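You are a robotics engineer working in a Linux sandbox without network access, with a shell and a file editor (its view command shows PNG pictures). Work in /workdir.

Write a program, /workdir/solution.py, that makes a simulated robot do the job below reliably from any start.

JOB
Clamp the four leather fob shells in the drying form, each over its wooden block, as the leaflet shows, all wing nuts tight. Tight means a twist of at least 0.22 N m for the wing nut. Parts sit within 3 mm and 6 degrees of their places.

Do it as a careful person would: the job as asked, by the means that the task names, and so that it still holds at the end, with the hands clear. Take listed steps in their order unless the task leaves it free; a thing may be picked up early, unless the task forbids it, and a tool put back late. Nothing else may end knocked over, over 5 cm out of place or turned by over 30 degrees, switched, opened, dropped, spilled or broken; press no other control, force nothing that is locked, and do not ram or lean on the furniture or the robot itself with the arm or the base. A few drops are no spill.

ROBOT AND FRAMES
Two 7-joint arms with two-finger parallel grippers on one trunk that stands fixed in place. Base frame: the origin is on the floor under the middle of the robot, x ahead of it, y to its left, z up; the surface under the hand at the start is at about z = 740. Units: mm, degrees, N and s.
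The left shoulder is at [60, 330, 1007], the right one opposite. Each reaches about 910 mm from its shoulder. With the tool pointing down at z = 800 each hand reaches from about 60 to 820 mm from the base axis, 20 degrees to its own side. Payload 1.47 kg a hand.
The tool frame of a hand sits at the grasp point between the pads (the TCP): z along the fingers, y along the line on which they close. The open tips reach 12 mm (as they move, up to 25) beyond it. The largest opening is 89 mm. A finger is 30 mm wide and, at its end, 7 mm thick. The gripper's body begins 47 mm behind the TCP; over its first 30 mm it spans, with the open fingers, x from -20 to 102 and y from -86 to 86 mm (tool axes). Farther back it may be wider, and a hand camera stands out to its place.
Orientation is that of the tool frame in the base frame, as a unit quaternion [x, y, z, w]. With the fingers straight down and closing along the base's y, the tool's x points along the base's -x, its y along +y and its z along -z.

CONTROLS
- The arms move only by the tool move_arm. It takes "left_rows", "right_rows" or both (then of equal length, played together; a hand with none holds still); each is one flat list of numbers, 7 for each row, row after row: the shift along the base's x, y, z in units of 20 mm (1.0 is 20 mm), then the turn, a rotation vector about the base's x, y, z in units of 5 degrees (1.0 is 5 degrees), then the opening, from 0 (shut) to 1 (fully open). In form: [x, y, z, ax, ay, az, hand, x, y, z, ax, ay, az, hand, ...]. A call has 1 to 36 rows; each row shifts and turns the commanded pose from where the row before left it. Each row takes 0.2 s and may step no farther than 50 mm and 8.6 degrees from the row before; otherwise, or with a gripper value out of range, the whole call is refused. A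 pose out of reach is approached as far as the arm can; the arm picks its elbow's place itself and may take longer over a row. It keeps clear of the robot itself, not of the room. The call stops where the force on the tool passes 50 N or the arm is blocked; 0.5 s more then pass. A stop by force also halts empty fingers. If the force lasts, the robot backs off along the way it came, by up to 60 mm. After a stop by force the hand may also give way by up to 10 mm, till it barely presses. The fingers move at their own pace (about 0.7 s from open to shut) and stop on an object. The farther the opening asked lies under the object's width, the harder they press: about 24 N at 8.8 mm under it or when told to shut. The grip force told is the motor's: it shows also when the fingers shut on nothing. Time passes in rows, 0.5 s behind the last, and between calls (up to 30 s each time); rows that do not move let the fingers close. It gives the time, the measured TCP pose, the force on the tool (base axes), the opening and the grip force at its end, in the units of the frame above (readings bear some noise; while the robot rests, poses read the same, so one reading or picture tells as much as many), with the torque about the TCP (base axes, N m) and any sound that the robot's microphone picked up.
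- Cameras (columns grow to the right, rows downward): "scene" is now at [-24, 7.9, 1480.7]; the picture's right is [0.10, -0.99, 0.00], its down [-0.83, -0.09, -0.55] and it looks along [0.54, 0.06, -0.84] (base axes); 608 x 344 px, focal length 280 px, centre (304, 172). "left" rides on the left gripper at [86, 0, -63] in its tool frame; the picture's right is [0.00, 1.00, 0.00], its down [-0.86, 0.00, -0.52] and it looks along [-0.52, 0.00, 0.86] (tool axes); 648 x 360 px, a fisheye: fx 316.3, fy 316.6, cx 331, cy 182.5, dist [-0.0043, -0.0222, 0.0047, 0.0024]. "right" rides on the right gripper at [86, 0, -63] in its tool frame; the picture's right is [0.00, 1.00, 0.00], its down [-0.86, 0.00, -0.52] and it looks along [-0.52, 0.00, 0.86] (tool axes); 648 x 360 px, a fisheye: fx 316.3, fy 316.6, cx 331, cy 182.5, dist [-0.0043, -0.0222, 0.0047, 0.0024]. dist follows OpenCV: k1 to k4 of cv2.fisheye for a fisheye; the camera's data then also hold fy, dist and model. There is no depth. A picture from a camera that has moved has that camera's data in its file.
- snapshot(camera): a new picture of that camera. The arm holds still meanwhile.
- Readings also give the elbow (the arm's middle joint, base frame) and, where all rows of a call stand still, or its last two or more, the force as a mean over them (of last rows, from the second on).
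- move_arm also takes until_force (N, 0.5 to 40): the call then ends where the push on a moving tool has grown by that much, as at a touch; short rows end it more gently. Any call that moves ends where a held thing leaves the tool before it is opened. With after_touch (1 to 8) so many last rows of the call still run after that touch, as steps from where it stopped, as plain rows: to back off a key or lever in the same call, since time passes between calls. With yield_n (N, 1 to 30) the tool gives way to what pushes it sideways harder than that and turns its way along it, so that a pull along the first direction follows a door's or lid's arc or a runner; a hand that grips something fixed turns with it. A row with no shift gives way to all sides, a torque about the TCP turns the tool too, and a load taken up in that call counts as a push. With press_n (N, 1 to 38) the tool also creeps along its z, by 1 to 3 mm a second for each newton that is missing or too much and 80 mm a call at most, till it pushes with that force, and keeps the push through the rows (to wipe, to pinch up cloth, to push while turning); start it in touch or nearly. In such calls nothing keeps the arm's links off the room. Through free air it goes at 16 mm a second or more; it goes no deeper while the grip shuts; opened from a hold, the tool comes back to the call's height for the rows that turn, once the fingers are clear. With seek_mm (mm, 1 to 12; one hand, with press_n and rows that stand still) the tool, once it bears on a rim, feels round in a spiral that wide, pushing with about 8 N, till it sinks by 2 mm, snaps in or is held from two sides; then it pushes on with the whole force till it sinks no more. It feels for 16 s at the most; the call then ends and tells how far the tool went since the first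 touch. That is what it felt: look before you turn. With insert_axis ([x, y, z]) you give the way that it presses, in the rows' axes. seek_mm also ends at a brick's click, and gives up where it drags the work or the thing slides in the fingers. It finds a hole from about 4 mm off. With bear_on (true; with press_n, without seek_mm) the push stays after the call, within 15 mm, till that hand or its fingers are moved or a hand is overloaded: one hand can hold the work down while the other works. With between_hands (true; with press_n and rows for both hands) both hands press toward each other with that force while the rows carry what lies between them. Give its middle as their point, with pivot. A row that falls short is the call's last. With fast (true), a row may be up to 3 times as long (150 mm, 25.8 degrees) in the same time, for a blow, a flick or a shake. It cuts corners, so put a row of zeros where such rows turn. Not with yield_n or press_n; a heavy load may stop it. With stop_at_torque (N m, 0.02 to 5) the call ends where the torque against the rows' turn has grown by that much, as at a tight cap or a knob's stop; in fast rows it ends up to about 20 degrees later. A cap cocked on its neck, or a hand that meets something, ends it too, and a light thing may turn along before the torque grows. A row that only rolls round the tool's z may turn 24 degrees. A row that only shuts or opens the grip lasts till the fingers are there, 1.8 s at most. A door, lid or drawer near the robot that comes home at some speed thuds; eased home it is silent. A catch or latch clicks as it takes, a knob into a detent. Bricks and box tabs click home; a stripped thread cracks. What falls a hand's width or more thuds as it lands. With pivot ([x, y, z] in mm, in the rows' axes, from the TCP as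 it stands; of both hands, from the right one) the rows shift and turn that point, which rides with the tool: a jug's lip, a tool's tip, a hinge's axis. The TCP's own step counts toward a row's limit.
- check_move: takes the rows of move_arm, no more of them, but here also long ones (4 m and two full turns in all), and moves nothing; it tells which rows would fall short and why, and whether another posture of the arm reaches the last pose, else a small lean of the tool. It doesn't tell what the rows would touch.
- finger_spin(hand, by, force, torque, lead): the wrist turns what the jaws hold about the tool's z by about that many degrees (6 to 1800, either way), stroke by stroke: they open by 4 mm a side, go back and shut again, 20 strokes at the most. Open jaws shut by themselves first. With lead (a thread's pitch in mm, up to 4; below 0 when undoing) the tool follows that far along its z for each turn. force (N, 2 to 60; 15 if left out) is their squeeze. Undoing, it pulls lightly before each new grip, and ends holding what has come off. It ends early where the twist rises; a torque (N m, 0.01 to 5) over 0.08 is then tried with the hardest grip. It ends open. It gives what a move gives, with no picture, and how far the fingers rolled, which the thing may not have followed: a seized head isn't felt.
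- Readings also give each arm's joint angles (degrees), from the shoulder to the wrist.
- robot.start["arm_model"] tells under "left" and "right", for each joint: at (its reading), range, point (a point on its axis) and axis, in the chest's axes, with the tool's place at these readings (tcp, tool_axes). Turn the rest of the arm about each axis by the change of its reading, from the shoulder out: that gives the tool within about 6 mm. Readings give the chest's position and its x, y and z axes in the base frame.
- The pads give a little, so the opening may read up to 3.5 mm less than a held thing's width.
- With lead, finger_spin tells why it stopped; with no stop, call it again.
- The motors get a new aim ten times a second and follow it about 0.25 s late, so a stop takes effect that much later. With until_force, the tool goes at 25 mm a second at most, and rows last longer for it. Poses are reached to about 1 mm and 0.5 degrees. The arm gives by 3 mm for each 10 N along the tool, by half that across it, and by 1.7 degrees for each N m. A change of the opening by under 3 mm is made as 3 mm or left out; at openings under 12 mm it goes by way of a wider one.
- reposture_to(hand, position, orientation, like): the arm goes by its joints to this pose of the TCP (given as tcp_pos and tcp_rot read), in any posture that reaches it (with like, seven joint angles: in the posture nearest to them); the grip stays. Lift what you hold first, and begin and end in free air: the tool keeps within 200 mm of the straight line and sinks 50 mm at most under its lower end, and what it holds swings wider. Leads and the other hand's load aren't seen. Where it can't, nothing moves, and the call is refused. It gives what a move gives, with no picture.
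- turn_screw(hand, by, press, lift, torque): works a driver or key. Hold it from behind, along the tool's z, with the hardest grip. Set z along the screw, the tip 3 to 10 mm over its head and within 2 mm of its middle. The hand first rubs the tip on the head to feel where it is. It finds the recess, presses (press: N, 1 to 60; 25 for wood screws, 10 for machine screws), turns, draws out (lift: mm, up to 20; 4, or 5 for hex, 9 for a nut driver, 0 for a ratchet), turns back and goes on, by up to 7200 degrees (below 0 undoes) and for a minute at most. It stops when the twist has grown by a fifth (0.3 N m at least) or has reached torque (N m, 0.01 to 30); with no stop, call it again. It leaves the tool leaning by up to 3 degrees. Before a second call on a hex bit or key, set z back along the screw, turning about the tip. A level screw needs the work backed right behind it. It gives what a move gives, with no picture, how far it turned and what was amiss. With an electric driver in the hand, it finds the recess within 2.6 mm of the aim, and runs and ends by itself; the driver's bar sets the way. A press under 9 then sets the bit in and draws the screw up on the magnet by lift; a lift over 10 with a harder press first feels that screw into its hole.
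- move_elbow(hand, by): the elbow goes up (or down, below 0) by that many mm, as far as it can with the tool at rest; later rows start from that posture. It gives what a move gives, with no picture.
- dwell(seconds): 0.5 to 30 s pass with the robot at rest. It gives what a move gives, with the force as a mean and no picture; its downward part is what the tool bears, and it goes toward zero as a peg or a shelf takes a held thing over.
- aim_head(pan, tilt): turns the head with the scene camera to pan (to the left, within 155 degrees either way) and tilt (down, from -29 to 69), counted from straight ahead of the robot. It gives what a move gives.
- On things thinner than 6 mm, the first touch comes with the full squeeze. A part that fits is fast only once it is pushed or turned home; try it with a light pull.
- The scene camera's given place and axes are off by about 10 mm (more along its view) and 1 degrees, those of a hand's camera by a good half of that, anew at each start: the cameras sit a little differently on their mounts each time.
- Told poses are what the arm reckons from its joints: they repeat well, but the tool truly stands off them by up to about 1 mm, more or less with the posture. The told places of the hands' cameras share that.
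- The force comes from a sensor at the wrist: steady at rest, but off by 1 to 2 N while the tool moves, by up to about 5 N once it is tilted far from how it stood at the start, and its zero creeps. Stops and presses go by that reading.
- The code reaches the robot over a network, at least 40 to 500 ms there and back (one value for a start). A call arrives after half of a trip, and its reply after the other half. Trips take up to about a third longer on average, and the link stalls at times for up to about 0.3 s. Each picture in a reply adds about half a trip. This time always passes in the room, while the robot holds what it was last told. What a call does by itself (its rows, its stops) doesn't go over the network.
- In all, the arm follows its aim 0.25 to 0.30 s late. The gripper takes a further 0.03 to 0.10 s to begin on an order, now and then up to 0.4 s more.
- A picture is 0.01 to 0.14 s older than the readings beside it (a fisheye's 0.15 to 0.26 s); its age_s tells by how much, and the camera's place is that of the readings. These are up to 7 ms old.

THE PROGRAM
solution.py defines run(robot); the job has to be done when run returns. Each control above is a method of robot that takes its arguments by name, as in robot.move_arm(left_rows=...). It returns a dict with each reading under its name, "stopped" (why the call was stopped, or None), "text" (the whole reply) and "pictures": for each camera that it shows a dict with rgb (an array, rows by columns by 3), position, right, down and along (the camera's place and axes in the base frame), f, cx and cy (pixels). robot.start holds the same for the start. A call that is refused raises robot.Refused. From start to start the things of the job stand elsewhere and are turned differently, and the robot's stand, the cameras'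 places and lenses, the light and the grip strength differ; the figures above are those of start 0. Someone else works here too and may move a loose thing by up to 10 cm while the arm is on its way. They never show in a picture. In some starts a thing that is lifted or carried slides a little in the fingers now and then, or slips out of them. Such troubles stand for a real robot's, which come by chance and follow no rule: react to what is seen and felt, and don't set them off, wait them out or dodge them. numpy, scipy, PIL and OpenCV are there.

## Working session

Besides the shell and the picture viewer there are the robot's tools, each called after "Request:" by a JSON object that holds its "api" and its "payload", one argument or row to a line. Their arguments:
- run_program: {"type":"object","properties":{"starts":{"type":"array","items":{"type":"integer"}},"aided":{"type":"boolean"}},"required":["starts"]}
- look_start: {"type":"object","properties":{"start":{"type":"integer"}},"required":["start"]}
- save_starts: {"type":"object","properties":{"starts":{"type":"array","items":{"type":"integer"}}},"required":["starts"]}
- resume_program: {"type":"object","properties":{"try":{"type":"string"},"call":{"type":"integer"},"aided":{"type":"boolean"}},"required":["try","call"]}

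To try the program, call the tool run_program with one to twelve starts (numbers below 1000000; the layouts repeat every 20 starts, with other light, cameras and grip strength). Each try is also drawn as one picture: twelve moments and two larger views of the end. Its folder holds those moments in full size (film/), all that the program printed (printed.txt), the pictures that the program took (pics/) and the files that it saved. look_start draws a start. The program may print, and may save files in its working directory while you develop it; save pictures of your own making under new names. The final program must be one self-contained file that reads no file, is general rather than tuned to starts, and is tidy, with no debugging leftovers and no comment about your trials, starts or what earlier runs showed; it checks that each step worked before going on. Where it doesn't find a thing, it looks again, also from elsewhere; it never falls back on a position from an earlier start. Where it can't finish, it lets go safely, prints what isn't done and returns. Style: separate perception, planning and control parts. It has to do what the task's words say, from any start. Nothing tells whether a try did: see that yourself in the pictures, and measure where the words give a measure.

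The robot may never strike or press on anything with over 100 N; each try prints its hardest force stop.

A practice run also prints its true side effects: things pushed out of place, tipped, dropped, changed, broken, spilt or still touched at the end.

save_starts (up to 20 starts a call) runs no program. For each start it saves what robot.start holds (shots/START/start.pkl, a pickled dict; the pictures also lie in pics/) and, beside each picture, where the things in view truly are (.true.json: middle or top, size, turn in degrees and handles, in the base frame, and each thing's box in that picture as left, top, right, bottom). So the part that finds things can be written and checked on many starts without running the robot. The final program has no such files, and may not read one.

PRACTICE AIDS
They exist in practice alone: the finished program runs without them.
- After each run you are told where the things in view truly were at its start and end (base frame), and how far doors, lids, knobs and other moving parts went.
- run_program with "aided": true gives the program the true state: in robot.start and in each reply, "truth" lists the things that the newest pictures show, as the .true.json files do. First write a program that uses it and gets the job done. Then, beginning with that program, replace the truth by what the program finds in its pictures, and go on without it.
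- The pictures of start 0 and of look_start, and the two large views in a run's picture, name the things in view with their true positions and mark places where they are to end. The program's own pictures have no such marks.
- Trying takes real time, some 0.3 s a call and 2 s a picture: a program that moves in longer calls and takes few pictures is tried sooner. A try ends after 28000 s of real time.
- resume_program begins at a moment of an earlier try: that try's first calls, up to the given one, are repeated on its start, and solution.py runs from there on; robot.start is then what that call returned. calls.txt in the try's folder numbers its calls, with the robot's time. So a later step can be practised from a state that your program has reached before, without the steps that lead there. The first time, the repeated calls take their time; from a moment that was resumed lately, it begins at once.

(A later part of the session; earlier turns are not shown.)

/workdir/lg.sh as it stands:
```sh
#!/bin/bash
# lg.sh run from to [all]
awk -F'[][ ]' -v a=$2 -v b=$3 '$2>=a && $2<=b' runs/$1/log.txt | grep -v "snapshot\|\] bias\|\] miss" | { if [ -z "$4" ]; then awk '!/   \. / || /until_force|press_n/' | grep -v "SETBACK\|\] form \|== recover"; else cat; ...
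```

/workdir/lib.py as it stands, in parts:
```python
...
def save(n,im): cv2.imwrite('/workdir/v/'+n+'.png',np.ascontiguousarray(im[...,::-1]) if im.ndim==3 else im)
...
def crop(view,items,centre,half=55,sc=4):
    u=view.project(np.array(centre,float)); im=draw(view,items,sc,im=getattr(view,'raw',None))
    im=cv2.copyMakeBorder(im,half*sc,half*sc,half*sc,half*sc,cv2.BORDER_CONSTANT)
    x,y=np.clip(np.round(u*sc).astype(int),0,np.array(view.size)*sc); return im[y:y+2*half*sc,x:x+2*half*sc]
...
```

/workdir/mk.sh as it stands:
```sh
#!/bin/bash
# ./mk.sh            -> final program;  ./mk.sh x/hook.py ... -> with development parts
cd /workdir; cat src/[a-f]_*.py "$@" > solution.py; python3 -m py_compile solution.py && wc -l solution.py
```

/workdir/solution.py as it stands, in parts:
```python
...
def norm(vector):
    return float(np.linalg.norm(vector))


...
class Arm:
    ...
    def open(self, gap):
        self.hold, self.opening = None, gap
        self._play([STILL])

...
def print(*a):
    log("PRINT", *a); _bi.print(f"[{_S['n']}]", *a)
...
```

```bash
cd /workdir; grep -h "INJECT" runs/034_start*/log.txt | tr '\n' ';'; echo; W=150 ./lg.sh 034_start1012 262 272 all; W=150 ./lg.sh 034_start1012 352 359 all; rm -rf src_v13; cp -r src src_v13; ./mk.sh; awk 'length>120' solution.py | wc -l; grep -c -i -E "truth|pickle|INJECT|log\(\"" solution.py; diff final_032.py solution.py
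```

```text
[244 401] INJECT fingers on stud 0 7.6;[272 446] INJECT fingers on stud 1 7.6;[301 485] INJECT fingers on stud 2 7.6;[330 537] INJECT fingers on stud 3 7.6;[285 622] INJECT fingers on stud 1 7.5;[266 456] INJECT fingers on stud 0 7.6;[297 504] INJECT fingers on stud 1 7.6;[325 544] INJECT fingers on stud 2 7.6;[355 589] INJECT fingers on stud 3 7.6;[240 473] INJECT fingers on stud 0 7.6;[292 564] INJECT fingers on stud 2 7.6;[320 617] INJECT fingers on stud 3 7.6;
[262 450] held [-0.4 0.1 0.6 -0.6 -3. -0.4] q0.93 d0.96 v0.76 [ 543.9 -203.9 806.9] TRUE brass washer [543.0, -205.0, 807.0] yaw 110.0 tilt 3
[262 450] form True [ 0.6 0.1 -0.9 0.5] [ 515.5 -102.2 755.4] yaw -95.6 tilt 0.0 q0.89 v0.38
[262 450] has_washer False washer c[ 549.8 -214.1 770.3] yaw 24.4 tilt 0.0 q0.07 d0.80 v0.49
[262 450] stud [ 0.5 -0.4 -0. ] q0.63 v1.00
[263 452] . move_arm r 4 [ 548.4 -213.1 813.6] tw -79.7 ln 2.7 gap 24.0 F [-0.6, 0.5, 0.2] 
[264 453] . move_arm r 4 {'until_force': 2.5} [ 548.6 -213.8 802.8] tw -79.6 ln 2.7 gap 24.0 F [-0.7, 0.8, 0.3] 
[265 454] . move_arm r 1 [ 548.6 -213.9 802.8] tw -79.6 ln 2.7 gap 34.0 F [-0.5, 0.6, 0.6] 
[266 456] . move_arm r 1 [ 548.6 -213.8 802.9] tw -79.6 ln 2.7 gap 7.6 F [-0.3, 0.5, 0.5] 
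[266 456] INJECT fingers on stud 0 7.6
[267 457] . move_arm r 5 {'until_force': 2.5} [ 548.6 -213.8 802.9] tw -79.6 ln 2.7 gap 7.6 F [0.0, 0.7, 0.5] TOUCH
[268 458] . move_arm r 2 {'press_n': 4} [ 548.6 -213.8 802.9] tw -79.6 ln 2.7 gap 7.6 F [-2.4, 0.0, 4.8] 
[268 458] SETBACK in lower the washer slipped out of the fingers
[268 458] PRINT Trying again, as the washer slipped out of the fingers.
[268 458] == recover washer [108. 45.]
[269 459] . move_arm r 1 [ 548.6 -213.9 802.8] tw -79.6 ln 2.7 gap 18.4 F [-0.4, 0.5, 0.6] 
[270 461] . move_arm r 5 [ 548.5 -213.8 845.2] tw -79.7 ln 2.7 gap 18.4 F [-0.4, 0.7, 0.2] 
[271 463] . move_arm r 5 [ 515.6 -106.6 922.6] tw -92.2 ln 15.0 gap 88.8 F [-0.5, 0.2, 0.3] 
[272 463] form True [ 0.6 0.8 0.4 -0.4] [ 516.1 -101.4 755.8] yaw -96.0 tilt 0.0 q0.90 v0.97
[272 463] == survey [ 549.9 -214. 844.6]
[352 585] . move_arm r 2 [570.9 1. 811.6] tw 20.8 ln 0.8 gap 23.5 F [-0.3, 0.6, 0.4] 
[353 586] . move_arm r 4 {'until_force': 2.5} [570.7 0.9 806. ] tw 20.8 ln 0.8 gap 23.5 F [-0.3, 0.1, 0.5] TOUCH
[354 588] . move_arm r 1 [570.7 1. 806. ] tw 20.8 ln 0.8 gap 33.5 F [-0.2, 0.4, 0.6] 
[355 589] . move_arm r 1 [570.8 0.9 806. ] tw 20.8 ln 0.8 gap 7.6 F [-0.1, 0.3, 0.6] 
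[355 589] INJECT fingers on stud 3 7.6
[355 589] SETBACK in insert the test lost the washer
[355 589] PRINT Trying again, as the test lost the washer.
[355 589] == recover washer [-108. 45.]
[356 590] . move_arm r 1 [570.7 0.9 806. ] tw 20.8 ln 0.8 gap 18.4 F [-0.3, 0.3, 0.5] 
[357 592] . move_arm r 5 [570.3 0.9 851.1] tw 20.8 ln 0.8 gap 18.4 F [-0.3, 0.6, 0.4] 
[358 593] . move_arm r 4 [518.1 -97.7 921.4] tw 26.9 ln 15.0 gap 88.8 F [-0.5, 0.8, 0.6] 
[359 593] form True [-0.2 0.3 0.2 -0. ] [ 515.7 -100.8 755.8] yaw -95.7 tilt 0.0 q0.95 v0.87
[359 593] == survey [571.7 1.3 850.7]
2424 solution.py
0
0
2224a2225,2226
>         if self.stud_in_fingers():
>             raise Setback(f"the {place.shape.name} slipped out of the fingers")
2227a2230,2236
>     def stud_in_fingers(self):
>         """Whether the fingers have lost their part and closed round a stud, by which they would lift the form."""
>         arm = self.arm
>         tips = carry(inverse(self.world.base) @ arm.pose, Z * fingertip(arm.gap))
>         at_stud = tips[2] < STUD_HEIGHT + 2 and min(norm(tips[:2] - stud) for stud in STUDS) < 20
>         return at_stud and arm.gap < arm.hold.width - 5
> 
2268a2278,2279
>             if arm.hold and self.stud_in_fingers():
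>                 arm.hold = None
```

Request:
{"api": "run_program", "payload": {
  "starts": [3036,3037,3038,3039,3040,3041,3042,3043,3044,3045,3046,3047]
}}

```text
start 3036: the program ran to its end; ended at 1595 s after 939 calls; force stops 0; side effects: none; picture: runs/035_start3036/film.png
truly, at the start (base frame, mm): drying form base middle [522.0, 77.0, 762.0], turned -92.0 degrees; oval form block middle [412.0, 258.0, 753.0], turned 100.0 degrees; square form block middle [274.0, 267.0, 752.0], turned -75.0 degrees; square form block middle [467.0, 310.0, 753.0], turned -88.0 degrees; oval form block middle [550.0, 258.0, 753.0], turned 45.0 degrees; oval leather shell middle [467.0, 425.0, 755.0], turned 90.0 degrees; square leather shell middle [557.0, 359.0, 755.0], turned 21.0 degrees; square leather shell middle [394.0, 425.0, 755.0], turned -90.0 degrees; oval leather shell middle [272.0, 409.0, 754.0], turned 153.0 degrees; clamp frame middle [327.0, 82.0, 759.0], turned -86.0 degrees; brass washer middle [334.0, -190.0, 756.0], turned 90.0 degrees; brass washer middle [398.0, -190.0, 756.0], turned 90.0 degrees; brass washer middle [462.0, -190.0, 756.0], turned 90.0 degrees; brass washer middle [526.0, -190.0, 756.0], turned 90.0 degrees; wing nut middle [338.0, -83.0, 748.0], turned 17.0 degrees; wing nut middle [398.0, -260.0, 757.0], turned 82.0 degrees
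truly, at the end (base frame, mm): drying form base middle [521.0, 77.0, 762.0], turned -92.0 degrees; oval leather shell middle [557.0, 121.0, 764.0], turned 88.0 degrees; square leather shell middle [554.0, 31.0, 764.0], turned -92.0 degrees; square leather shell middle [489.0, 123.0, 764.0], turned -92.0 degrees; oval leather shell middle [486.0, 33.0, 764.0], turned -91.0 degrees; clamp frame middle [522.0, 78.0, 778.0], turned -92.0 degrees; brass washer middle [569.0, 183.0, 771.0], turned 132.0 degrees; brass washer middle [473.0, -30.0, 770.0], turned 105.0 degrees; brass washer middle [479.0, 186.0, 771.0], turned 122.0 degrees; brass washer middle [563.0, -32.0, 770.0], turned 115.0 degrees; wing nut middle [563.0, -32.0, 783.0], turned 50.0 degrees; wing nut middle [473.0, -30.0, 783.0], turned 10.0 degrees; wing nut middle [479.0, 186.0, 784.0], turned 102.0 degrees; wing nut middle [569.0, 184.0, 784.0], turned 51.0 degrees; fob shell board middle [430.0, 370.0, 743.0], turned -90.0 degrees; wing nut board middle [430.0, -229.0, 748.0], turned -90.0 degrees
The shells are clamped and all wing nuts are tight.

start 3037: the program ran to its end; ended at 1762 s after 945 calls; force stops 0; side effects: none; picture: runs/035_start3037/film.png
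truly, at the start (base frame, mm): drying form base middle [533.0, 81.0, 762.0], turned -89.0 degrees; oval form block middle [393.0, 310.0, 753.0], turned 84.0 degrees; square form block middle [292.0, 239.0, 751.0], turned -44.0 degrees; square form block middle [466.0, 310.0, 753.0], turned -88.0 degrees; oval form block middle [272.0, 321.0, 752.0], turned 154.0 degrees; oval leather shell middle [466.0, 425.0, 755.0], turned 90.0 degrees; square leather shell middle [539.0, 425.0, 755.0], turned -90.0 degrees; square leather shell middle [393.0, 425.0, 755.0], turned -90.0 degrees; oval leather shell middle [285.0, 456.0, 755.0], turned 176.0 degrees; clamp frame middle [327.0, 59.0, 759.0], turned -94.0 degrees; brass washer middle [334.0, -190.0, 756.0], turned 90.0 degrees; brass washer middle [398.0, -190.0, 756.0], turned 90.0 degrees; brass washer middle [462.0, -190.0, 756.0], turned 90.0 degrees; brass washer middle [526.0, -190.0, 756.0], turned 90.0 degrees; wing nut middle [450.0, -429.0, 748.0], turned 170.0 degrees; wing nut middle [398.0, -260.0, 757.0], turned 82.0 degrees
truly, at the end (base frame, mm): drying form base middle [530.0, 81.0, 762.0], turned -88.0 degrees; oval leather shell middle [499.0, 35.0, 764.0], turned -88.0 degrees; square leather shell middle [566.0, 37.0, 764.0], turned -88.0 degrees; square leather shell middle [496.0, 126.0, 764.0], turned -88.0 degrees; oval leather shell middle [563.0, 127.0, 764.0], turned 92.0 degrees; clamp frame middle [531.0, 82.0, 778.0], turned -88.0 degrees; brass washer middle [572.0, 191.0, 771.0], turned 130.0 degrees; brass washer middle [489.0, -28.0, 770.0], turned 110.0 degrees; brass washer middle [482.0, 188.0, 771.0], turned 132.0 degrees; brass washer middle [579.0, -25.0, 770.0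], turned 93.0 degrees; wing nut middle [572.0, 191.0, 784.0], turned 54.0 degrees; wing nut middle [489.0, -28.0, 783.0], turned -18.0 degrees; wing nut middle [482.0, 188.0, 784.0], turned 74.0 degrees; wing nut middle [579.0, -25.0, 783.0], turned 116.0 degrees; fob shell board middle [430.0, 370.0, 743.0], turned -90.0 degrees; wing nut board middle [430.0, -230.0, 748.0], turned -90.0 degrees
The shells are clamped and all wing nuts are tight.

start 3038: the program ran to its end; ended at 1856 s after 970 calls; force stops 0; side effects: none; picture: runs/035_start3038/film.png
truly, at the start (base frame, mm): drying form base middle [536.0, -4.0, 762.0], turned -88.0 degrees; oval form block middle [432.0, 185.0, 750.0], turned -156.0 degrees; square form block middle [326.0, 164.0, 747.0], turned 10.0 degrees; square form block middle [466.0, 260.0, 753.0], turned -88.0 degrees; oval form block middle [663.0, 361.0, 747.0], turned -2.0 degrees; oval leather shell middle [466.0, 375.0, 755.0], turned 90.0 degrees; square leather shell middle [593.0, 268.0, 753.0], turned 91.0 degrees; square leather shell middle [393.0, 375.0, 755.0], turned -90.0 degrees; oval leather shell middle [271.0, 337.0, 753.0], turned 15.0 degrees; clamp frame middle [353.0, -8.0, 759.0], turned -86.0 degrees; brass washer middle [332.0, -256.0, 756.0], turned 97.0 degrees; brass washer middle [395.0, -249.0, 756.0], turned 97.0 degrees; brass washer middle [459.0, -241.0, 756.0], turned 97.0 degrees; brass washer middle [522.0, -234.0, 756.0], turned 97.0 degrees; wing nut middle [577.0, -383.0, 748.0], turned -161.0 degrees; wing nut middle [403.0, -318.0, 757.0], turned 89.0 degrees
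truly, at the end (base frame, mm): drying form base middle [534.0, -4.0, 762.0], turned -88.0 degrees; oval leather shell middle [502.0, -50.0, 764.0], turned -87.0 degrees; square leather shell middle [570.0, -48.0, 764.0], turned 92.0 degrees; square leather shell middle [499.0, 39.0, 764.0], turned -88.0 degrees; oval leather shell middle [567.0, 42.0, 764.0], turned 93.0 degrees; clamp frame middle [535.0, -5.0, 778.0], turned -88.0 degrees; brass washer middle [576.0, 106.0, 771.0], turned 135.0 degrees; brass washer middle [494.0, -113.0, 770.0], turned 118.0 degrees; brass washer middle [486.0, 102.0, 771.0], turned 128.0 degrees; brass washer middle [584.0, -110.0, 770.0], turned 108.0 degrees; wing nut middle [575.0, 106.0, 784.0], turned 173.0 degrees; wing nut middle [485.0, 102.0, 784.0], turned 78.0 degrees; wing nut middle [583.0, -110.0, 783.0], turned 26.0 degrees; wing nut middle [493.0, -114.0, 783.0], turned -48.0 degrees; fob shell board middle [430.0, 320.0, 743.0], turned -90.0 degrees; wing nut board middle [432.0, -285.0, 748.0], turned -83.0 degrees
Trying again, as the fingers closed to 0 mm, not 57 mm.
The shells are clamped and all wing nuts are tight.

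start 3039: the program ran to its end; ended at 1415 s after 887 calls; force stops 0; side effects: none; picture: runs/035_start3039/film.png
truly, at the start (base frame, mm): drying form base middle [587.0, 67.0, 762.0], turned -89.0 degrees; oval form block middle [438.0, 258.0, 753.0], turned -175.0 degrees; square form block middle [396.0, 534.0, 747.0], turned -41.0 degrees; square form block middle [517.0, 240.0, 751.0], turned 36.0 degrees; oval form block middle [692.0, 414.0, 747.0], turned 40.0 degrees; oval leather shell middle [516.0, 425.0, 755.0], turned 90.0 degrees; square leather shell middle [589.0, 425.0, 755.0], turned -90.0 degrees; square leather shell middle [443.0, 425.0, 755.0], turned -90.0 degrees; oval leather shell middle [332.0, 396.0, 755.0], turned -122.0 degrees; clamp frame middle [415.0, 51.0, 759.0], turned -93.0 degrees; brass washer middle [384.0, -190.0, 756.0], turned 90.0 degrees; brass washer middle [448.0, -190.0, 756.0], turned 90.0 degrees; brass washer middle [512.0, -190.0, 756.0], turned 90.0 degrees; brass washer middle [576.0, -190.0, 756.0], turned 90.0 degrees; wing nut middle [415.0, -113.0, 748.0], turned 163.0 degrees; wing nut middle [448.0, -260.0, 757.0], turned 82.0 degrees
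truly, at the end (base frame, mm): drying form base middle [585.0, 67.0, 762.0], turned -90.0 degrees; oval leather shell middle [552.0, 21.0, 764.0], turned -88.0 degrees; square leather shell middle [620.0, 22.0, 764.0], turned -91.0 degrees; square leather shell middle [552.0, 111.0, 764.0], turned -90.0 degrees; oval leather shell middle [619.0, 111.0, 764.0], turned 89.0 degrees; clamp frame middle [586.0, 66.0, 778.0], turned -90.0 degrees; brass washer middle [630.0, 175.0, 771.0], turned -165.0 degrees; brass washer middle [541.0, -41.0, 770.0], turned 117.0 degrees; brass washer middle [541.0, 175.0, 771.0], turned 131.0 degrees; brass washer middle [631.0, -42.0, 770.0], turned 105.0 degrees; wing nut middle [630.0, -41.0, 783.0], turned -75.0 degrees; wing nut middle [540.0, -41.0, 783.0], turned -22.0 degrees; wing nut middle [540.0, 175.0, 784.0], turned 114.0 degrees; wing nut middle [630.0, 175.0, 784.0], turned 77.0 degrees; fob shell board middle [480.0, 370.0, 743.0], turned -90.0 degrees; wing nut board middle [480.0, -230.0, 748.0], turned -90.0 degrees
The shells are clamped and all wing nuts are tight.

start 3040: the program ran to its end; ended at 1750 s after 955 calls; force stops 0; side effects: none; picture: runs/035_start3040/film.png
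truly, at the start (base frame, mm): drying form base middle [544.0, -43.0, 762.0], turned -95.0 degrees; oval form block middle [400.0, 147.0, 751.0], turned 6.0 degrees; square form block middle [275.0, 201.0, 752.0], turned 122.0 degrees; square form block middle [466.0, 210.0, 753.0], turned -88.0 degrees; oval form block middle [531.0, 177.0, 753.0], turned -36.0 degrees; oval leather shell middle [466.0, 325.0, 755.0], turned 90.0 degrees; square leather shell middle [722.0, 248.0, 749.0], turned 117.0 degrees; square leather shell middle [393.0, 325.0, 755.0], turned -90.0 degrees; oval leather shell middle [325.0, 430.0, 749.0], turned -92.0 degrees; clamp frame middle [330.0, -26.0, 759.0], turned -97.0 degrees; brass washer middle [334.0, -290.0, 756.0], turned 90.0 degrees; brass washer middle [398.0, -290.0, 756.0], turned 90.0 degrees; brass washer middle [462.0, -290.0, 756.0], turned 90.0 degrees; brass washer middle [526.0, -290.0, 756.0], turned 90.0 degrees; wing nut middle [415.0, -462.0, 748.0], turned 164.0 degrees; wing nut middle [398.0, -360.0, 757.0], turned 82.0 degrees
truly, at the end (base frame, mm): drying form base middle [541.0, -44.0, 762.0], turned -95.0 degrees; oval leather shell middle [504.0, -87.0, 764.0], turned -95.0 degrees; square leather shell middle [572.0, -92.0, 764.0], turned 85.0 degrees; square leather shell middle [512.0, 3.0, 764.0], turned -95.0 degrees; oval leather shell middle [579.0, -3.0, 764.0], turned 85.0 degrees; clamp frame middle [542.0, -44.0, 778.0], turned -95.0 degrees; brass washer middle [596.0, 59.0, 771.0], turned 111.0 degrees; brass washer middle [487.0, -147.0, 770.0], turned 120.0 degrees; brass washer middle [506.0, 68.0, 771.0], turned 118.0 degrees; brass washer middle [576.0, -156.0, 770.0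], turned 101.0 degrees; wing nut middle [486.0, -148.0, 783.0], turned -51.0 degrees; wing nut middle [506.0, 67.0, 784.0], turned 67.0 degrees; wing nut middle [576.0, -156.0, 783.0], turned 20.0 degrees; wing nut middle [595.0, 59.0, 784.0], turned 44.0 degrees; fob shell board middle [430.0, 270.0, 743.0], turned -90.0 degrees; wing nut board middle [434.0, -331.0, 748.0], turned -91.0 degrees
Trying again, as the fingers closed to 20 mm, not 38 mm.
The shells are clamped and all wing nuts are tight.

start 3041: the program ran to its end; ended at 1526 s after 904 calls; force stops 0; side effects: none; picture: runs/035_start3041/film.png
truly, at the start (base frame, mm): drying form base middle [480.0, -104.0, 762.0], turned -86.0 degrees; oval form block middle [343.0, 160.0, 753.0], turned 84.0 degrees; square form block middle [280.0, 101.0, 752.0], turned -82.0 degrees; square form block middle [420.0, 121.0, 753.0], turned 32.0 degrees; oval form block middle [538.0, 115.0, 752.0], turned 178.0 degrees; oval leather shell middle [416.0, 275.0, 755.0], turned 90.0 degrees; square leather shell middle [489.0, 275.0, 755.0], turned -90.0 degrees; square leather shell middle [343.0, 275.0, 755.0], turned -90.0 degrees; oval leather shell middle [269.0, 241.0, 755.0], turned 91.0 degrees; clamp frame middle [285.0, -88.0, 759.0], turned -94.0 degrees; brass washer middle [284.0, -340.0, 756.0], turned 90.0 degrees; brass washer middle [348.0, -340.0, 756.0], turned 90.0 degrees; brass washer middle [412.0, -340.0, 756.0], turned 90.0 degrees; brass washer middle [476.0, -340.0, 756.0], turned 90.0 degrees; wing nut middle [396.0, -518.0, 748.0], turned -151.0 degrees; wing nut middle [348.0, -410.0, 757.0], turned 82.0 degrees
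truly, at the end (base frame, mm): drying form base middle [477.0, -104.0, 762.0], turned -85.0 degrees; oval leather shell middle [509.0, -57.0, 764.0], turned 94.0 degrees; square leather shell middle [515.0, -147.0, 764.0], turned -86.0 degrees; square leather shell middle [441.0, -62.0, 764.0], turned -85.0 degrees; oval leather shell middle [448.0, -153.0, 764.0], turned -85.0 degrees; clamp frame middle [478.0, -104.0, 778.0], turned -86.0 degrees; brass washer middle [514.0, 6.0, 771.0], turned 144.0 degrees; brass washer middle [441.0, -215.0, 770.0], turned 109.0 degrees; brass washer middle [425.0, 0.0, 771.0], turned 134.0 degrees; brass washer middle [531.0, -209.0, 770.0], turned 114.0 degrees; wing nut middle [514.0, 7.0, 784.0], turned 26.0 degrees; wing nut middle [424.0, 0.0, 784.0], turned 93.0 degrees; wing nut middle [531.0, -209.0, 783.0], turned 28.0 degrees; wing nut middle [441.0, -216.0, 783.0], turned -47.0 degrees; wing nut board middle [380.0, -380.0, 748.0], turned -90.0 degrees; yellow duster middle [591.0, 434.0, 750.0], its own corners [[732.0, 357.0, 741.0], [666.0, 542.0, 741.0], [487.0, 536.0, 743.0], [481.0, 360.0, 741.0]], 58% lying open
The shells are clamped and all wing nuts are tight.

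start 3042: the program ran to its end; ended at 1620 s after 956 calls; force stops 0; side effects: none; picture: runs/035_start3042/film.png
truly, at the start (base frame, mm): drying form base middle [476.0, 31.0, 762.0], turned -84.0 degrees; oval form block middle [398.0, 295.0, 753.0], turned 99.0 degrees; square form block middle [233.0, 320.0, 753.0], turned -124.0 degrees; square form block middle [332.0, 242.0, 751.0], turned 169.0 degrees; oval form block middle [488.0, 246.0, 752.0], turned 114.0 degrees; oval leather shell middle [416.0, 425.0, 755.0], turned 90.0 degrees; square leather shell middle [514.0, 446.0, 755.0], turned 95.0 degrees; square leather shell middle [343.0, 425.0, 755.0], turned -90.0 degrees; oval leather shell middle [270.0, 425.0, 755.0], turned -90.0 degrees; clamp frame middle [288.0, 44.0, 759.0], turned -83.0 degrees; brass washer middle [284.0, -190.0, 756.0], turned 90.0 degrees; brass washer middle [348.0, -190.0, 756.0], turned 90.0 degrees; brass washer middle [412.0, -190.0, 756.0], turned 90.0 degrees; brass washer middle [476.0, -190.0, 756.0], turned 90.0 degrees; wing nut middle [488.0, -271.0, 754.0], turned 75.0 degrees; wing nut middle [348.0, -260.0, 757.0], turned 82.0 degrees
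truly, at the end (base frame, mm): drying form base middle [473.0, 29.0, 762.0], turned -85.0 degrees; oval leather shell middle [504.0, 76.0, 764.0], turned 94.0 degrees; square leather shell middle [512.0, -13.0, 764.0], turned 95.0 degrees; square leather shell middle [436.0, 70.0, 764.0], turned -85.0 degrees; oval leather shell middle [445.0, -19.0, 764.0], turned -83.0 degrees; clamp frame middle [474.0, 28.0, 778.0], turned -85.0 degrees; brass washer middle [509.0, 140.0, 771.0], turned 111.0 degrees; brass washer middle [439.0, -83.0, 770.0], turned 112.0 degrees; brass washer middle [419.0, 132.0, 771.0], turned 126.0 degrees; brass washer middle [529.0, -75.0, 770.0], turned 136.0 degrees; wing nut middle [508.0, 140.0, 784.0], turned 58.0 degrees; wing nut middle [418.0, 132.0, 784.0], turned 82.0 degrees; wing nut middle [528.0, -75.0, 783.0], turned 30.0 degrees; wing nut middle [439.0, -83.0, 783.0], turned -45.0 degrees; fob shell board middle [380.0, 370.0, 743.0], turned -90.0 degrees; wing nut board middle [382.0, -235.0, 748.0], turned -91.0 degrees
Trying again, as the fingers closed to 0 mm, not 38 mm.
The shells are clamped and all wing nuts are tight.

start 3043: the program ran to its end; ended at 1646 s after 902 calls; force stops 0; side effects: none; picture: runs/035_start3043/film.png
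truly, at the start (base frame, mm): drying form base middle [590.0, 53.0, 762.0], turned -89.0 degrees; oval form block middle [457.0, 236.0, 751.0], turned 171.0 degrees; square form block middle [424.0, 320.0, 753.0], turned -20.0 degrees; square form block middle [525.0, 306.0, 753.0], turned -85.0 degrees; oval form block middle [593.0, 284.0, 753.0], turned 152.0 degrees; oval leather shell middle [518.0, 421.0, 755.0], turned 93.0 degrees; square leather shell middle [715.0, 415.0, 749.0], turned 8.0 degrees; square leather shell middle [445.0, 417.0, 755.0], turned -87.0 degrees; oval leather shell middle [373.0, 413.0, 755.0], turned -87.0 degrees; clamp frame middle [381.0, 60.0, 759.0], turned -84.0 degrees; brass washer middle [384.0, -190.0, 756.0], turned 90.0 degrees; brass washer middle [448.0, -190.0, 756.0], turned 90.0 degrees; brass washer middle [512.0, -190.0, 756.0], turned 90.0 degrees; brass washer middle [576.0, -190.0, 756.0], turned 90.0 degrees; wing nut middle [440.0, -343.0, 748.0], turned -121.0 degrees; wing nut middle [448.0, -260.0, 757.0], turned 82.0 degrees
truly, at the end (base frame, mm): drying form base middle [587.0, 53.0, 762.0], turned -90.0 degrees; oval leather shell middle [621.0, 98.0, 764.0], turned 91.0 degrees; square leather shell middle [622.0, 8.0, 764.0], turned -90.0 degrees; square leather shell middle [554.0, 97.0, 764.0], turned -92.0 degrees; oval leather shell middle [554.0, 7.0, 764.0], turned -89.0 degrees; clamp frame middle [588.0, 52.0, 778.0], turned -90.0 degrees; brass washer middle [632.0, 161.0, 771.0], turned -163.0 degrees; brass washer middle [544.0, -55.0, 770.0], turned 114.0 degrees; brass washer middle [542.0, 160.0, 771.0], turned 106.0 degrees; brass washer middle [634.0, -54.0, 770.0], turned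 92.0 degrees; wing nut middle [632.0, 161.0, 784.0], turned 58.0 degrees; wing nut middle [542.0, 160.0, 784.0], turned 91.0 degrees; wing nut middle [633.0, -55.0, 783.0], turned 19.0 degrees; wing nut middle [543.0, -56.0, 783.0], turned -80.0 degrees; wing nut board middle [480.0, -230.0, 748.0], turned -90.0 degrees; fob shell board middle [485.0, 364.0, 743.0], turned -87.0 degrees
Trying again, as the oval block slipped out of the fingers.
The shells are clamped and all wing nuts are tight.

start 3044: the program ran to its end; ended at 1632 s after 936 calls; force stops 0; side effects: none; picture: runs/035_start3044/film.png
truly, at the start (base frame, mm): drying form base middle [629.0, 103.0, 762.0], turned -94.0 degrees; oval form block middle [559.0, 289.0, 750.0], turned -180.0 degrees; square form block middle [577.0, 389.0, 753.0], turned -44.0 degrees; square form block middle [502.0, 336.0, 753.0], turned 90.0 degrees; oval form block middle [657.0, 392.0, 753.0], turned 68.0 degrees; oval leather shell middle [566.0, 475.0, 755.0], turned 90.0 degrees; square leather shell middle [707.0, 494.0, 752.0], turned 12.0 degrees; square leather shell middle [493.0, 475.0, 755.0], turned -90.0 degrees; oval leather shell middle [578.0, 635.0, 749.0], turned 74.0 degrees; clamp frame middle [430.0, 96.0, 759.0], turned -93.0 degrees; brass washer middle [434.0, -140.0, 756.0], turned 90.0 degrees; brass washer middle [498.0, -140.0, 756.0], turned 90.0 degrees; brass washer middle [562.0, -140.0, 756.0], turned 90.0 degrees; brass washer middle [626.0, -140.0, 756.0], turned 90.0 degrees; wing nut middle [450.0, -299.0, 748.0], turned 63.0 degrees; wing nut middle [498.0, -210.0, 757.0], turned 82.0 degrees
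truly, at the end (base frame, mm): drying form base middle [627.0, 103.0, 762.0], turned -95.0 degrees; oval leather shell middle [665.0, 144.0, 764.0], turned 84.0 degrees; square leather shell middle [598.0, 150.0, 764.0], turned -95.0 degrees; square leather shell middle [657.0, 54.0, 764.0], turned -95.0 degrees; oval leather shell middle [589.0, 60.0, 764.0], turned -95.0 degrees; clamp frame middle [628.0, 102.0, 778.0], turned -95.0 degrees; brass washer middle [682.0, 206.0, 771.0], turned 131.0 degrees; brass washer middle [573.0, -1.0, 770.0], turned 98.0 degrees; brass washer middle [592.0, 214.0, 771.0], turned 119.0 degrees; brass washer middle [662.0, -9.0, 770.0], turned 98.0 degrees; wing nut middle [681.0, 206.0, 784.0], turned 54.0 degrees; wing nut middle [591.0, 214.0, 784.0], turned -19.0 degrees; wing nut middle [572.0, -1.0, 783.0], turned -83.0 degrees; fob shell board middle [530.0, 420.0, 743.0], turned -90.0 degrees; wing nut board middle [530.0, -180.0, 748.0], turned -90.0 degrees
The shells are clamped and all wing nuts are tight.

start 3045: the program ran to its end; ended at 1808 s after 1024 calls; force stops 0; side effects: none; picture: runs/035_start3045/film.png
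truly, at the start (base frame, mm): drying form base middle [679.0, -20.0, 762.0], turned -97.0 degrees; oval form block middle [551.0, 196.0, 753.0], turned 34.0 degrees; square form block middle [452.0, 142.0, 751.0], turned 143.0 degrees; square form block middle [634.0, 181.0, 753.0], turned -149.0 degrees; oval form block middle [721.0, 226.0, 753.0], turned 34.0 degrees; oval leather shell middle [616.0, 325.0, 755.0], turned 90.0 degrees; square leather shell middle [728.0, 322.0, 755.0], turned -75.0 degrees; square leather shell middle [543.0, 325.0, 755.0], turned -90.0 degrees; oval leather shell middle [428.0, 339.0, 754.0], turned 35.0 degrees; clamp frame middle [488.0, -33.0, 759.0], turned -94.0 degrees; brass washer middle [484.0, -290.0, 756.0], turned 90.0 degrees; brass washer middle [548.0, -290.0, 756.0], turned 90.0 degrees; brass washer middle [612.0, -290.0, 756.0], turned 90.0 degrees; brass washer middle [676.0, -290.0, 756.0], turned 90.0 degrees; wing nut middle [438.0, -370.0, 747.0], turned -55.0 degrees; wing nut middle [548.0, -360.0, 757.0], turned 82.0 degrees
truly, at the end (base frame, mm): drying form base middle [649.0, -16.0, 762.0], turned -97.0 degrees; oval leather shell middle [609.0, -57.0, 764.0], turned -98.0 degrees; square leather shell middle [678.0, -65.0, 764.0], turned -97.0 degrees; square leather shell middle [621.0, 32.0, 764.0], turned -97.0 degrees; oval leather shell middle [689.0, 25.0, 764.0], turned 83.0 degrees; clamp frame middle [650.0, -16.0, 778.0], turned -97.0 degrees; brass washer middle [707.0, 86.0, 771.0], turned 37.0 degrees; brass washer middle [591.0, -118.0, 770.0], turned 96.0 degrees; brass washer middle [618.0, 97.0, 771.0], turned 128.0 degrees; brass washer middle [681.0, -129.0, 770.0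], turned 99.0 degrees; wing nut middle [591.0, -118.0, 783.0], turned -85.0 degrees; wing nut middle [618.0, 97.0, 784.0], turned 65.0 degrees; wing nut middle [680.0, -129.0, 783.0], turned 10.0 degrees; wing nut middle [707.0, 85.0, 784.0], turned 71.0 degrees; wing nut board middle [580.0, -329.0, 748.0], turned -90.0 degrees; fob shell board middle [580.0, 270.0, 743.0], turned -90.0 degrees
Trying again, as the wing nut slipped out of the fingers.
The shells are clamped and all wing nuts are tight.

start 3046: the program ran to its end; ended at 1794 s after 958 calls; force stops 0; side effects: none; picture: runs/035_start3046/film.png
truly, at the start (base frame, mm): drying form base middle [513.0, 63.0, 762.0], turned -87.0 degrees; oval form block middle [387.0, 285.0, 753.0], turned -166.0 degrees; square form block middle [586.0, 325.0, 752.0], turned -78.0 degrees; square form block middle [466.0, 310.0, 753.0], turned -88.0 degrees; oval form block middle [618.0, 250.0, 747.0], turned 96.0 degrees; oval leather shell middle [466.0, 425.0, 755.0], turned 90.0 degrees; square leather shell middle [595.0, 416.0, 753.0], turned 93.0 degrees; square leather shell middle [393.0, 425.0, 755.0], turned -90.0 degrees; oval leather shell middle [266.0, 459.0, 753.0], turned -136.0 degrees; clamp frame middle [324.0, 70.0, 759.0], turned -94.0 degrees; brass washer middle [334.0, -190.0, 756.0], turned 90.0 degrees; brass washer middle [398.0, -190.0, 756.0], turned 90.0 degrees; brass washer middle [462.0, -190.0, 756.0], turned 90.0 degrees; brass washer middle [526.0, -190.0, 756.0], turned 90.0 degrees; wing nut middle [513.0, -292.0, 754.0], turned 30.0 degrees; wing nut middle [398.0, -260.0, 757.0], turned 82.0 degrees
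truly, at the end (base frame, mm): drying form base middle [510.0, 64.0, 762.0], turned -87.0 degrees; oval leather shell middle [479.0, 18.0, 764.0], turned -87.0 degrees; square leather shell middle [547.0, 21.0, 764.0], turned 93.0 degrees; square leather shell middle [473.0, 108.0, 764.0], turned -87.0 degrees; oval leather shell middle [541.0, 111.0, 764.0], turned 91.0 degrees; clamp frame middle [509.0, 64.0, 778.0], turned -87.0 degrees; brass washer middle [549.0, 174.0, 771.0], turned -104.0 degrees; brass washer middle [471.0, -46.0, 770.0], turned 113.0 degrees; brass washer middle [460.0, 169.0, 771.0], turned 138.0 degrees; brass washer middle [561.0, -42.0, 770.0], turned 90.0 degrees; wing nut middle [471.0, -47.0, 783.0], turned -44.0 degrees; wing nut middle [459.0, 169.0, 784.0], turned 69.0 degrees; wing nut middle [561.0, -41.0, 783.0], turned 30.0 degrees; wing nut middle [549.0, 174.0, 784.0], turned 23.0 degrees; fob shell board middle [430.0, 370.0, 743.0], turned -90.0 degrees; wing nut board middle [433.0, -228.0, 748.0], turned -90.0 degrees
The shells are clamped and all wing nuts are tight.

start 3047: the program ran to its end; ended at 1641 s after 945 calls; force stops 0; side effects: none; picture: runs/035_start3047/film.png
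truly, at the start (base frame, mm): drying form base middle [591.0, 46.0, 762.0], turned -95.0 degrees; oval form block middle [446.0, 270.0, 753.0], turned -113.0 degrees; square form block middle [332.0, 222.0, 747.0], turned 166.0 degrees; square form block middle [503.0, 260.0, 753.0], turned 92.0 degrees; oval form block middle [762.0, 386.0, 747.0], turned -58.0 degrees; oval leather shell middle [516.0, 425.0, 755.0], turned 90.0 degrees; square leather shell middle [634.0, 299.0, 754.0], turned 110.0 degrees; square leather shell middle [443.0, 425.0, 755.0], turned -90.0 degrees; oval leather shell middle [324.0, 423.0, 754.0], turned 46.0 degrees; clamp frame middle [399.0, 55.0, 759.0], turned -87.0 degrees; brass washer middle [384.0, -190.0, 756.0], turned 90.0 degrees; brass washer middle [448.0, -190.0, 756.0], turned 90.0 degrees; brass washer middle [512.0, -190.0, 756.0], turned 90.0 degrees; brass washer middle [576.0, -190.0, 756.0], turned 90.0 degrees; wing nut middle [330.0, -160.0, 748.0], turned 8.0 degrees; wing nut middle [448.0, -260.0, 757.0], turned 82.0 degrees
truly, at the end (base frame, mm): drying form base middle [589.0, 47.0, 762.0], turned -96.0 degrees; oval leather shell middle [551.0, 5.0, 764.0], turned -95.0 degrees; square leather shell middle [618.0, -2.0, 764.0], turned 84.0 degrees; square leather shell middle [560.0, 94.0, 764.0], turned -96.0 degrees; oval leather shell middle [628.0, 88.0, 764.0], turned 84.0 degrees; clamp frame middle [589.0, 46.0, 778.0], turned -96.0 degrees; brass washer middle [645.0, 150.0, 771.0], turned -176.0 degrees; brass washer middle [534.0, -56.0, 770.0], turned 93.0 degrees; brass washer middle [555.0, 159.0, 771.0], turned 126.0 degrees; brass washer middle [623.0, -66.0, 770.0], turned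 88.0 degrees; wing nut middle [554.0, 159.0, 784.0], turned 70.0 degrees; wing nut middle [533.0, -56.0, 783.0], turned -48.0 degrees; wing nut middle [623.0, -65.0, 783.0], turned 17.0 degrees; wing nut middle [644.0, 150.0, 784.0], turned 73.0 degrees; fob shell board middle [480.0, 370.0, 743.0], turned -90.0 degrees; wing nut board middle [476.0, -233.0, 748.0], turned -88.0 degrees
Trying again, as the left arm was stopped in row 3 (left hand): the held thing left the tool; the commanded pose is now the measured one.
Trying again, as the fingers closed to 0 mm, not 24 mm.
The shells are clamped and all wing nuts are tight.
```

```bash
cd /workdir; cmp solution.py runs/035_start3047/solution.py && echo same; cp solution.py final_035.py
cat > t108.py <<'E'
import numpy as np, solution as S
D={
3036:((521,77,-92),[(557,121,88),(554,31,-92),(489,123,-92),(486,33,-91)],(522,78,-92),[(569,183),(473,-30),(479,186),(563,-32)]),
3037:((530,81,-88),[(499,35,-88),(566,37,-88),(496,126,-88),(563,127,92)],(531,82,-88),[(572,191),(489,-28),(482,188),(579,-25)]),
3038:((534,-4,-88),[(502,-50,-87),(570,-48,92),(499,39,-88),(567,42,93)],(535,-5,-88),[(576,106),(494,-113),(486,102),(584,-110)]),
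3039:((585,67,-90),[(552,21,-88),(620,22,-91),(552,111,-90),(619,111,89)],(586,66,-90),[(630,175),(541,-41),(541,175),(631,-42)]),
3040:((541,-44,-95),[(504,-87,-95),(572,-92,85),(512,3,-95),(579,-3,85)],(542,-44,-95),[(596,59),(487,-147),(506,68),(576,-156)]),
3041:((477,-104,-85),[(509,-57,94),(515,-147,-86),(441,-62,-85),(448,-153,-85)],(478,-104,-86),[(514,6),(441,-215),(425,0),(531,-209)]),
3042:((473,29,-85),[(504,76,94),(512,-13,95),(436,70,-85),(445,-19,-83)],(474,28,-85),[(509,140),(439,-83),(419,132),(529,-75)]),
3043:((587,53,-90),[(621,98,91),(622,8,-90),(554,97,-92),(554,7,-89)],(588,52,-90),[(632,161),(544,-55),(542,160),(634,-54)]),
3044:((627,103,-95),[(665,144,84),(598,150,-95),(657,54,-95),(589,60,-95)],(628,102,-95),[(682,206),(573,-1),(592,214),(662,-9)]),
3045:((649,-16,-97),[(609,-57,-98),(678,-65,-97),(621,32,-97),(689,25,83)],(650,-16,-97),[(707,86),(591,-118),(618,97),(681,-129)]),
3046:((510,64,-87),[(479,18,-87),(547,21,93),(473,108,-87),(541,111,91)],(509,64,-87),[(549,174),(471,-46),(460,169),(561,-42)]),
3047:((589,47,-96),[(551,5,-95),(618,-2,84),(560,94,-96),(628,88,84)],(589,46,-96),[(645,150),(534,-56),(555,159),(623,-66)]),
}
seats=[s[:2,3] for f,s in S.SEATS]; studs=np.array(S.STUDS)
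for k,(b,sh,fr,wa) in D.items():
    a=np.radians(b[2]); R=np.array([[np.cos(a),np.sin(a)],[-np.sin(a),np.cos(a)]])
    loc=lambda p:R@(np.array(p[:2])-b[:2])
    ds=[min(np.linalg.norm(loc(s)-q) for q in seats) for s in sh]
    da=[abs((s[2]-b[2]+90)%180-90) for s in sh]
    dw=[min(np.linalg.norm(loc(s)-q) for q in studs) for s in wa]
    print(k,'shell %.1f mm %d deg'%(max(ds),max(da)),'frame %.1f mm %d deg'%(np.linalg.norm(loc(fr)),abs(fr[2]-b[2])),'washer %.1f'%max(dw))
E
python3 t108.py
python3 - <<'E'
from PIL import Image, ImageDraw
import glob, os
M=Image.new('RGB',(1600,1122))
for i,s in enumerate(range(3036,3048)):
    f=sorted(glob.glob(f'/workdir/runs/035_start{s}/film/*.png'))[-1]
    im=Image.open(f).crop((170,110,470,335)).resize((400,300),Image.LANCZOS)
    ImageDraw.Draw(im).text((4,4),str(s),fill='red')
    M.paste(im,((i%4)*400,(i//4)*300))
fs=sorted(glob.glob('/workdir/runs/035_start3044/pics/*.png'),key=lambda f:int(os.path.basename(f).split('_')[0]))[-4:]
for i,f in enumerate(fs):
    im=Image.open(f).resize((400,222),Image.LANCZOS); ImageDraw.Draw(im).text((4,4),'3044 '+os.path.basename(f),fill='red')
    M.paste(im,(i*400,900))
M.save('/workdir/v/ends035.png')
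E
grep -n -i -E "trial|start [0-9]|debug|TODO|earlier run" solution.py; sed -n 1,16p solution.py
```

```text
same
3036 shell 1.3 mm 1 deg frame 1.4 mm 0 deg washer 1.0
3037 shell 2.0 mm 0 deg frame 1.4 mm 0 deg washer 1.0
3038 shell 1.0 mm 1 deg frame 1.4 mm 0 deg washer 1.3
3039 shell 2.2 mm 2 deg frame 1.4 mm 0 deg washer 1.4
3040 shell 2.2 mm 0 deg frame 1.0 mm 0 deg washer 1.0
3041 shell 2.4 mm 1 deg frame 1.0 mm 1 deg washer 2.3
3042 shell 2.4 mm 2 deg frame 1.4 mm 0 deg washer 1.8
3043 shell 2.2 mm 2 deg frame 1.4 mm 0 deg washer 2.2
3044 shell 2.2 mm 1 deg frame 1.4 mm 0 deg washer 1.0
3045 shell 1.7 mm 1 deg frame 1.0 mm 0 deg washer 0.6
3046 shell 1.4 mm 2 deg frame 1.0 mm 0 deg washer 0.8
3047 shell 1.8 mm 1 deg frame 1.0 mm 0 deg washer 1.1
"""Clamp four leather fob shells in the drying form.

The leaflet's order: blocks on their pins, shells over the blocks, clamp frame, washers, wing nuts.
Parts of this file: geometry, shapes, perception, planning, control, the job.
Units are mm, degrees and N. A pose is a 4 x 4 matrix in the base frame unless said otherwise.
"""
import contextlib
import copy
import functools
import itertools
from dataclasses import dataclass

import cv2
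import numpy as np
from scipy.spatial.transform import Rotation
```

View /workdir/v/ends035.png

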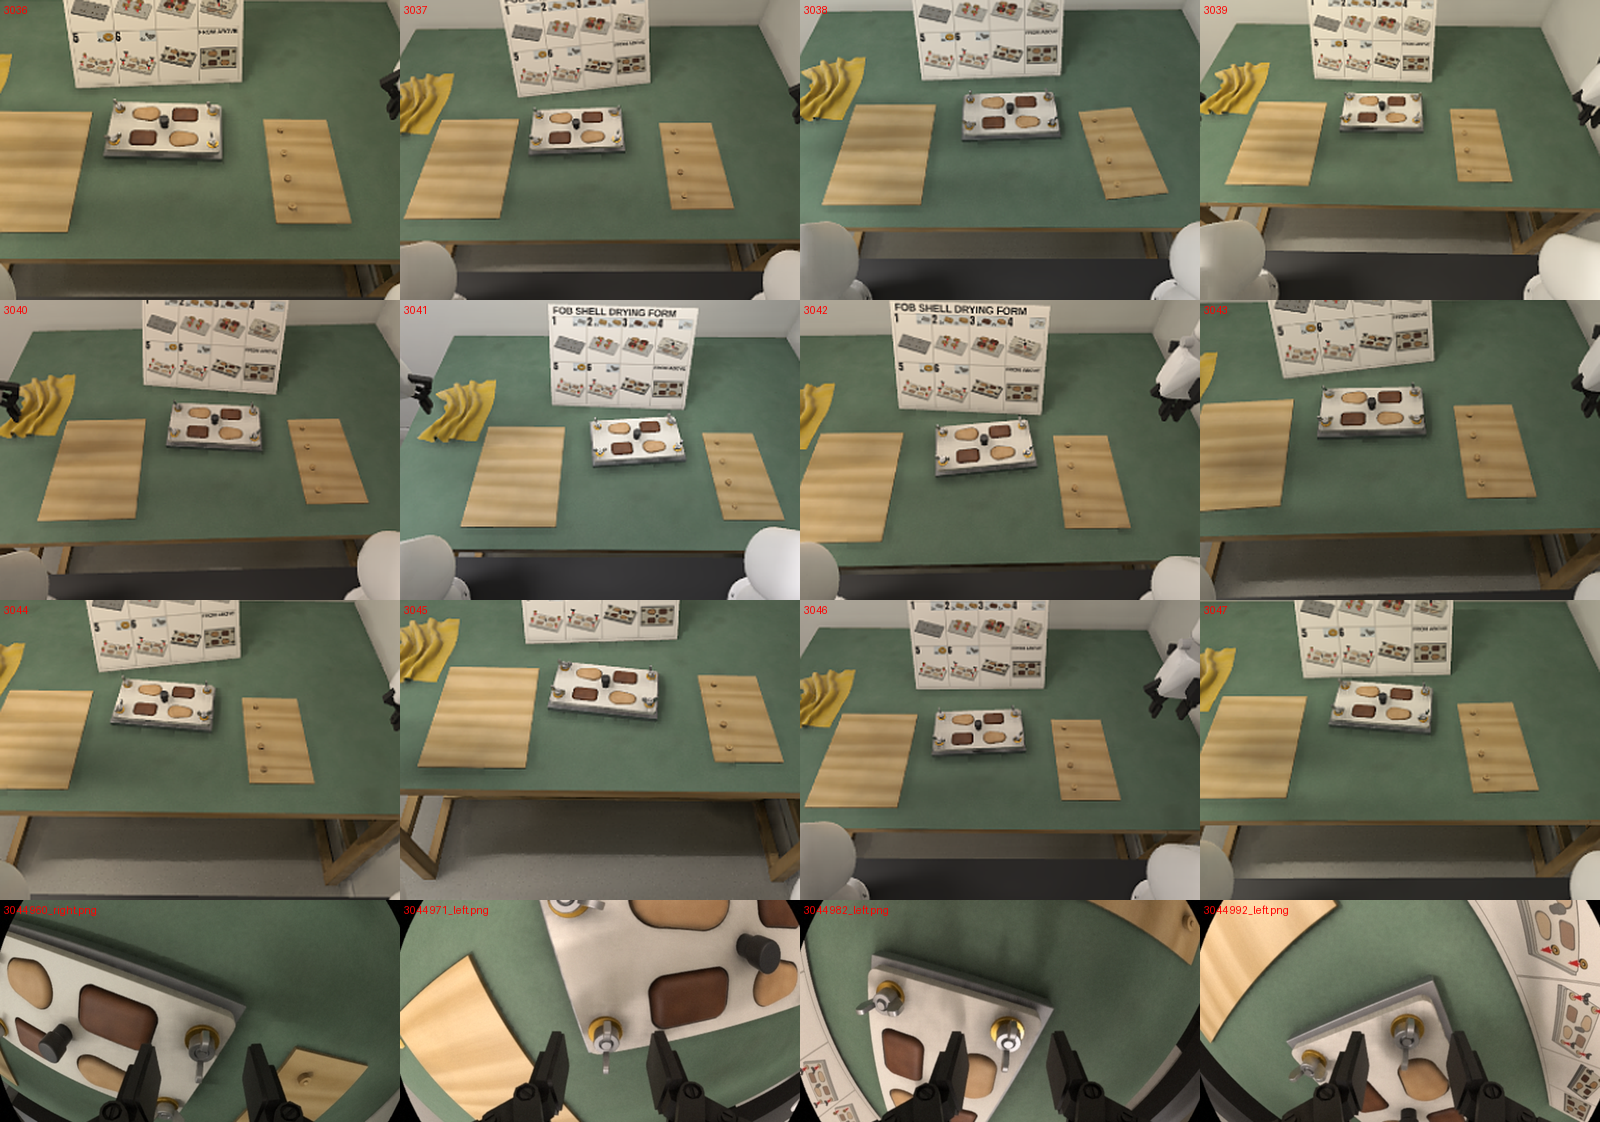

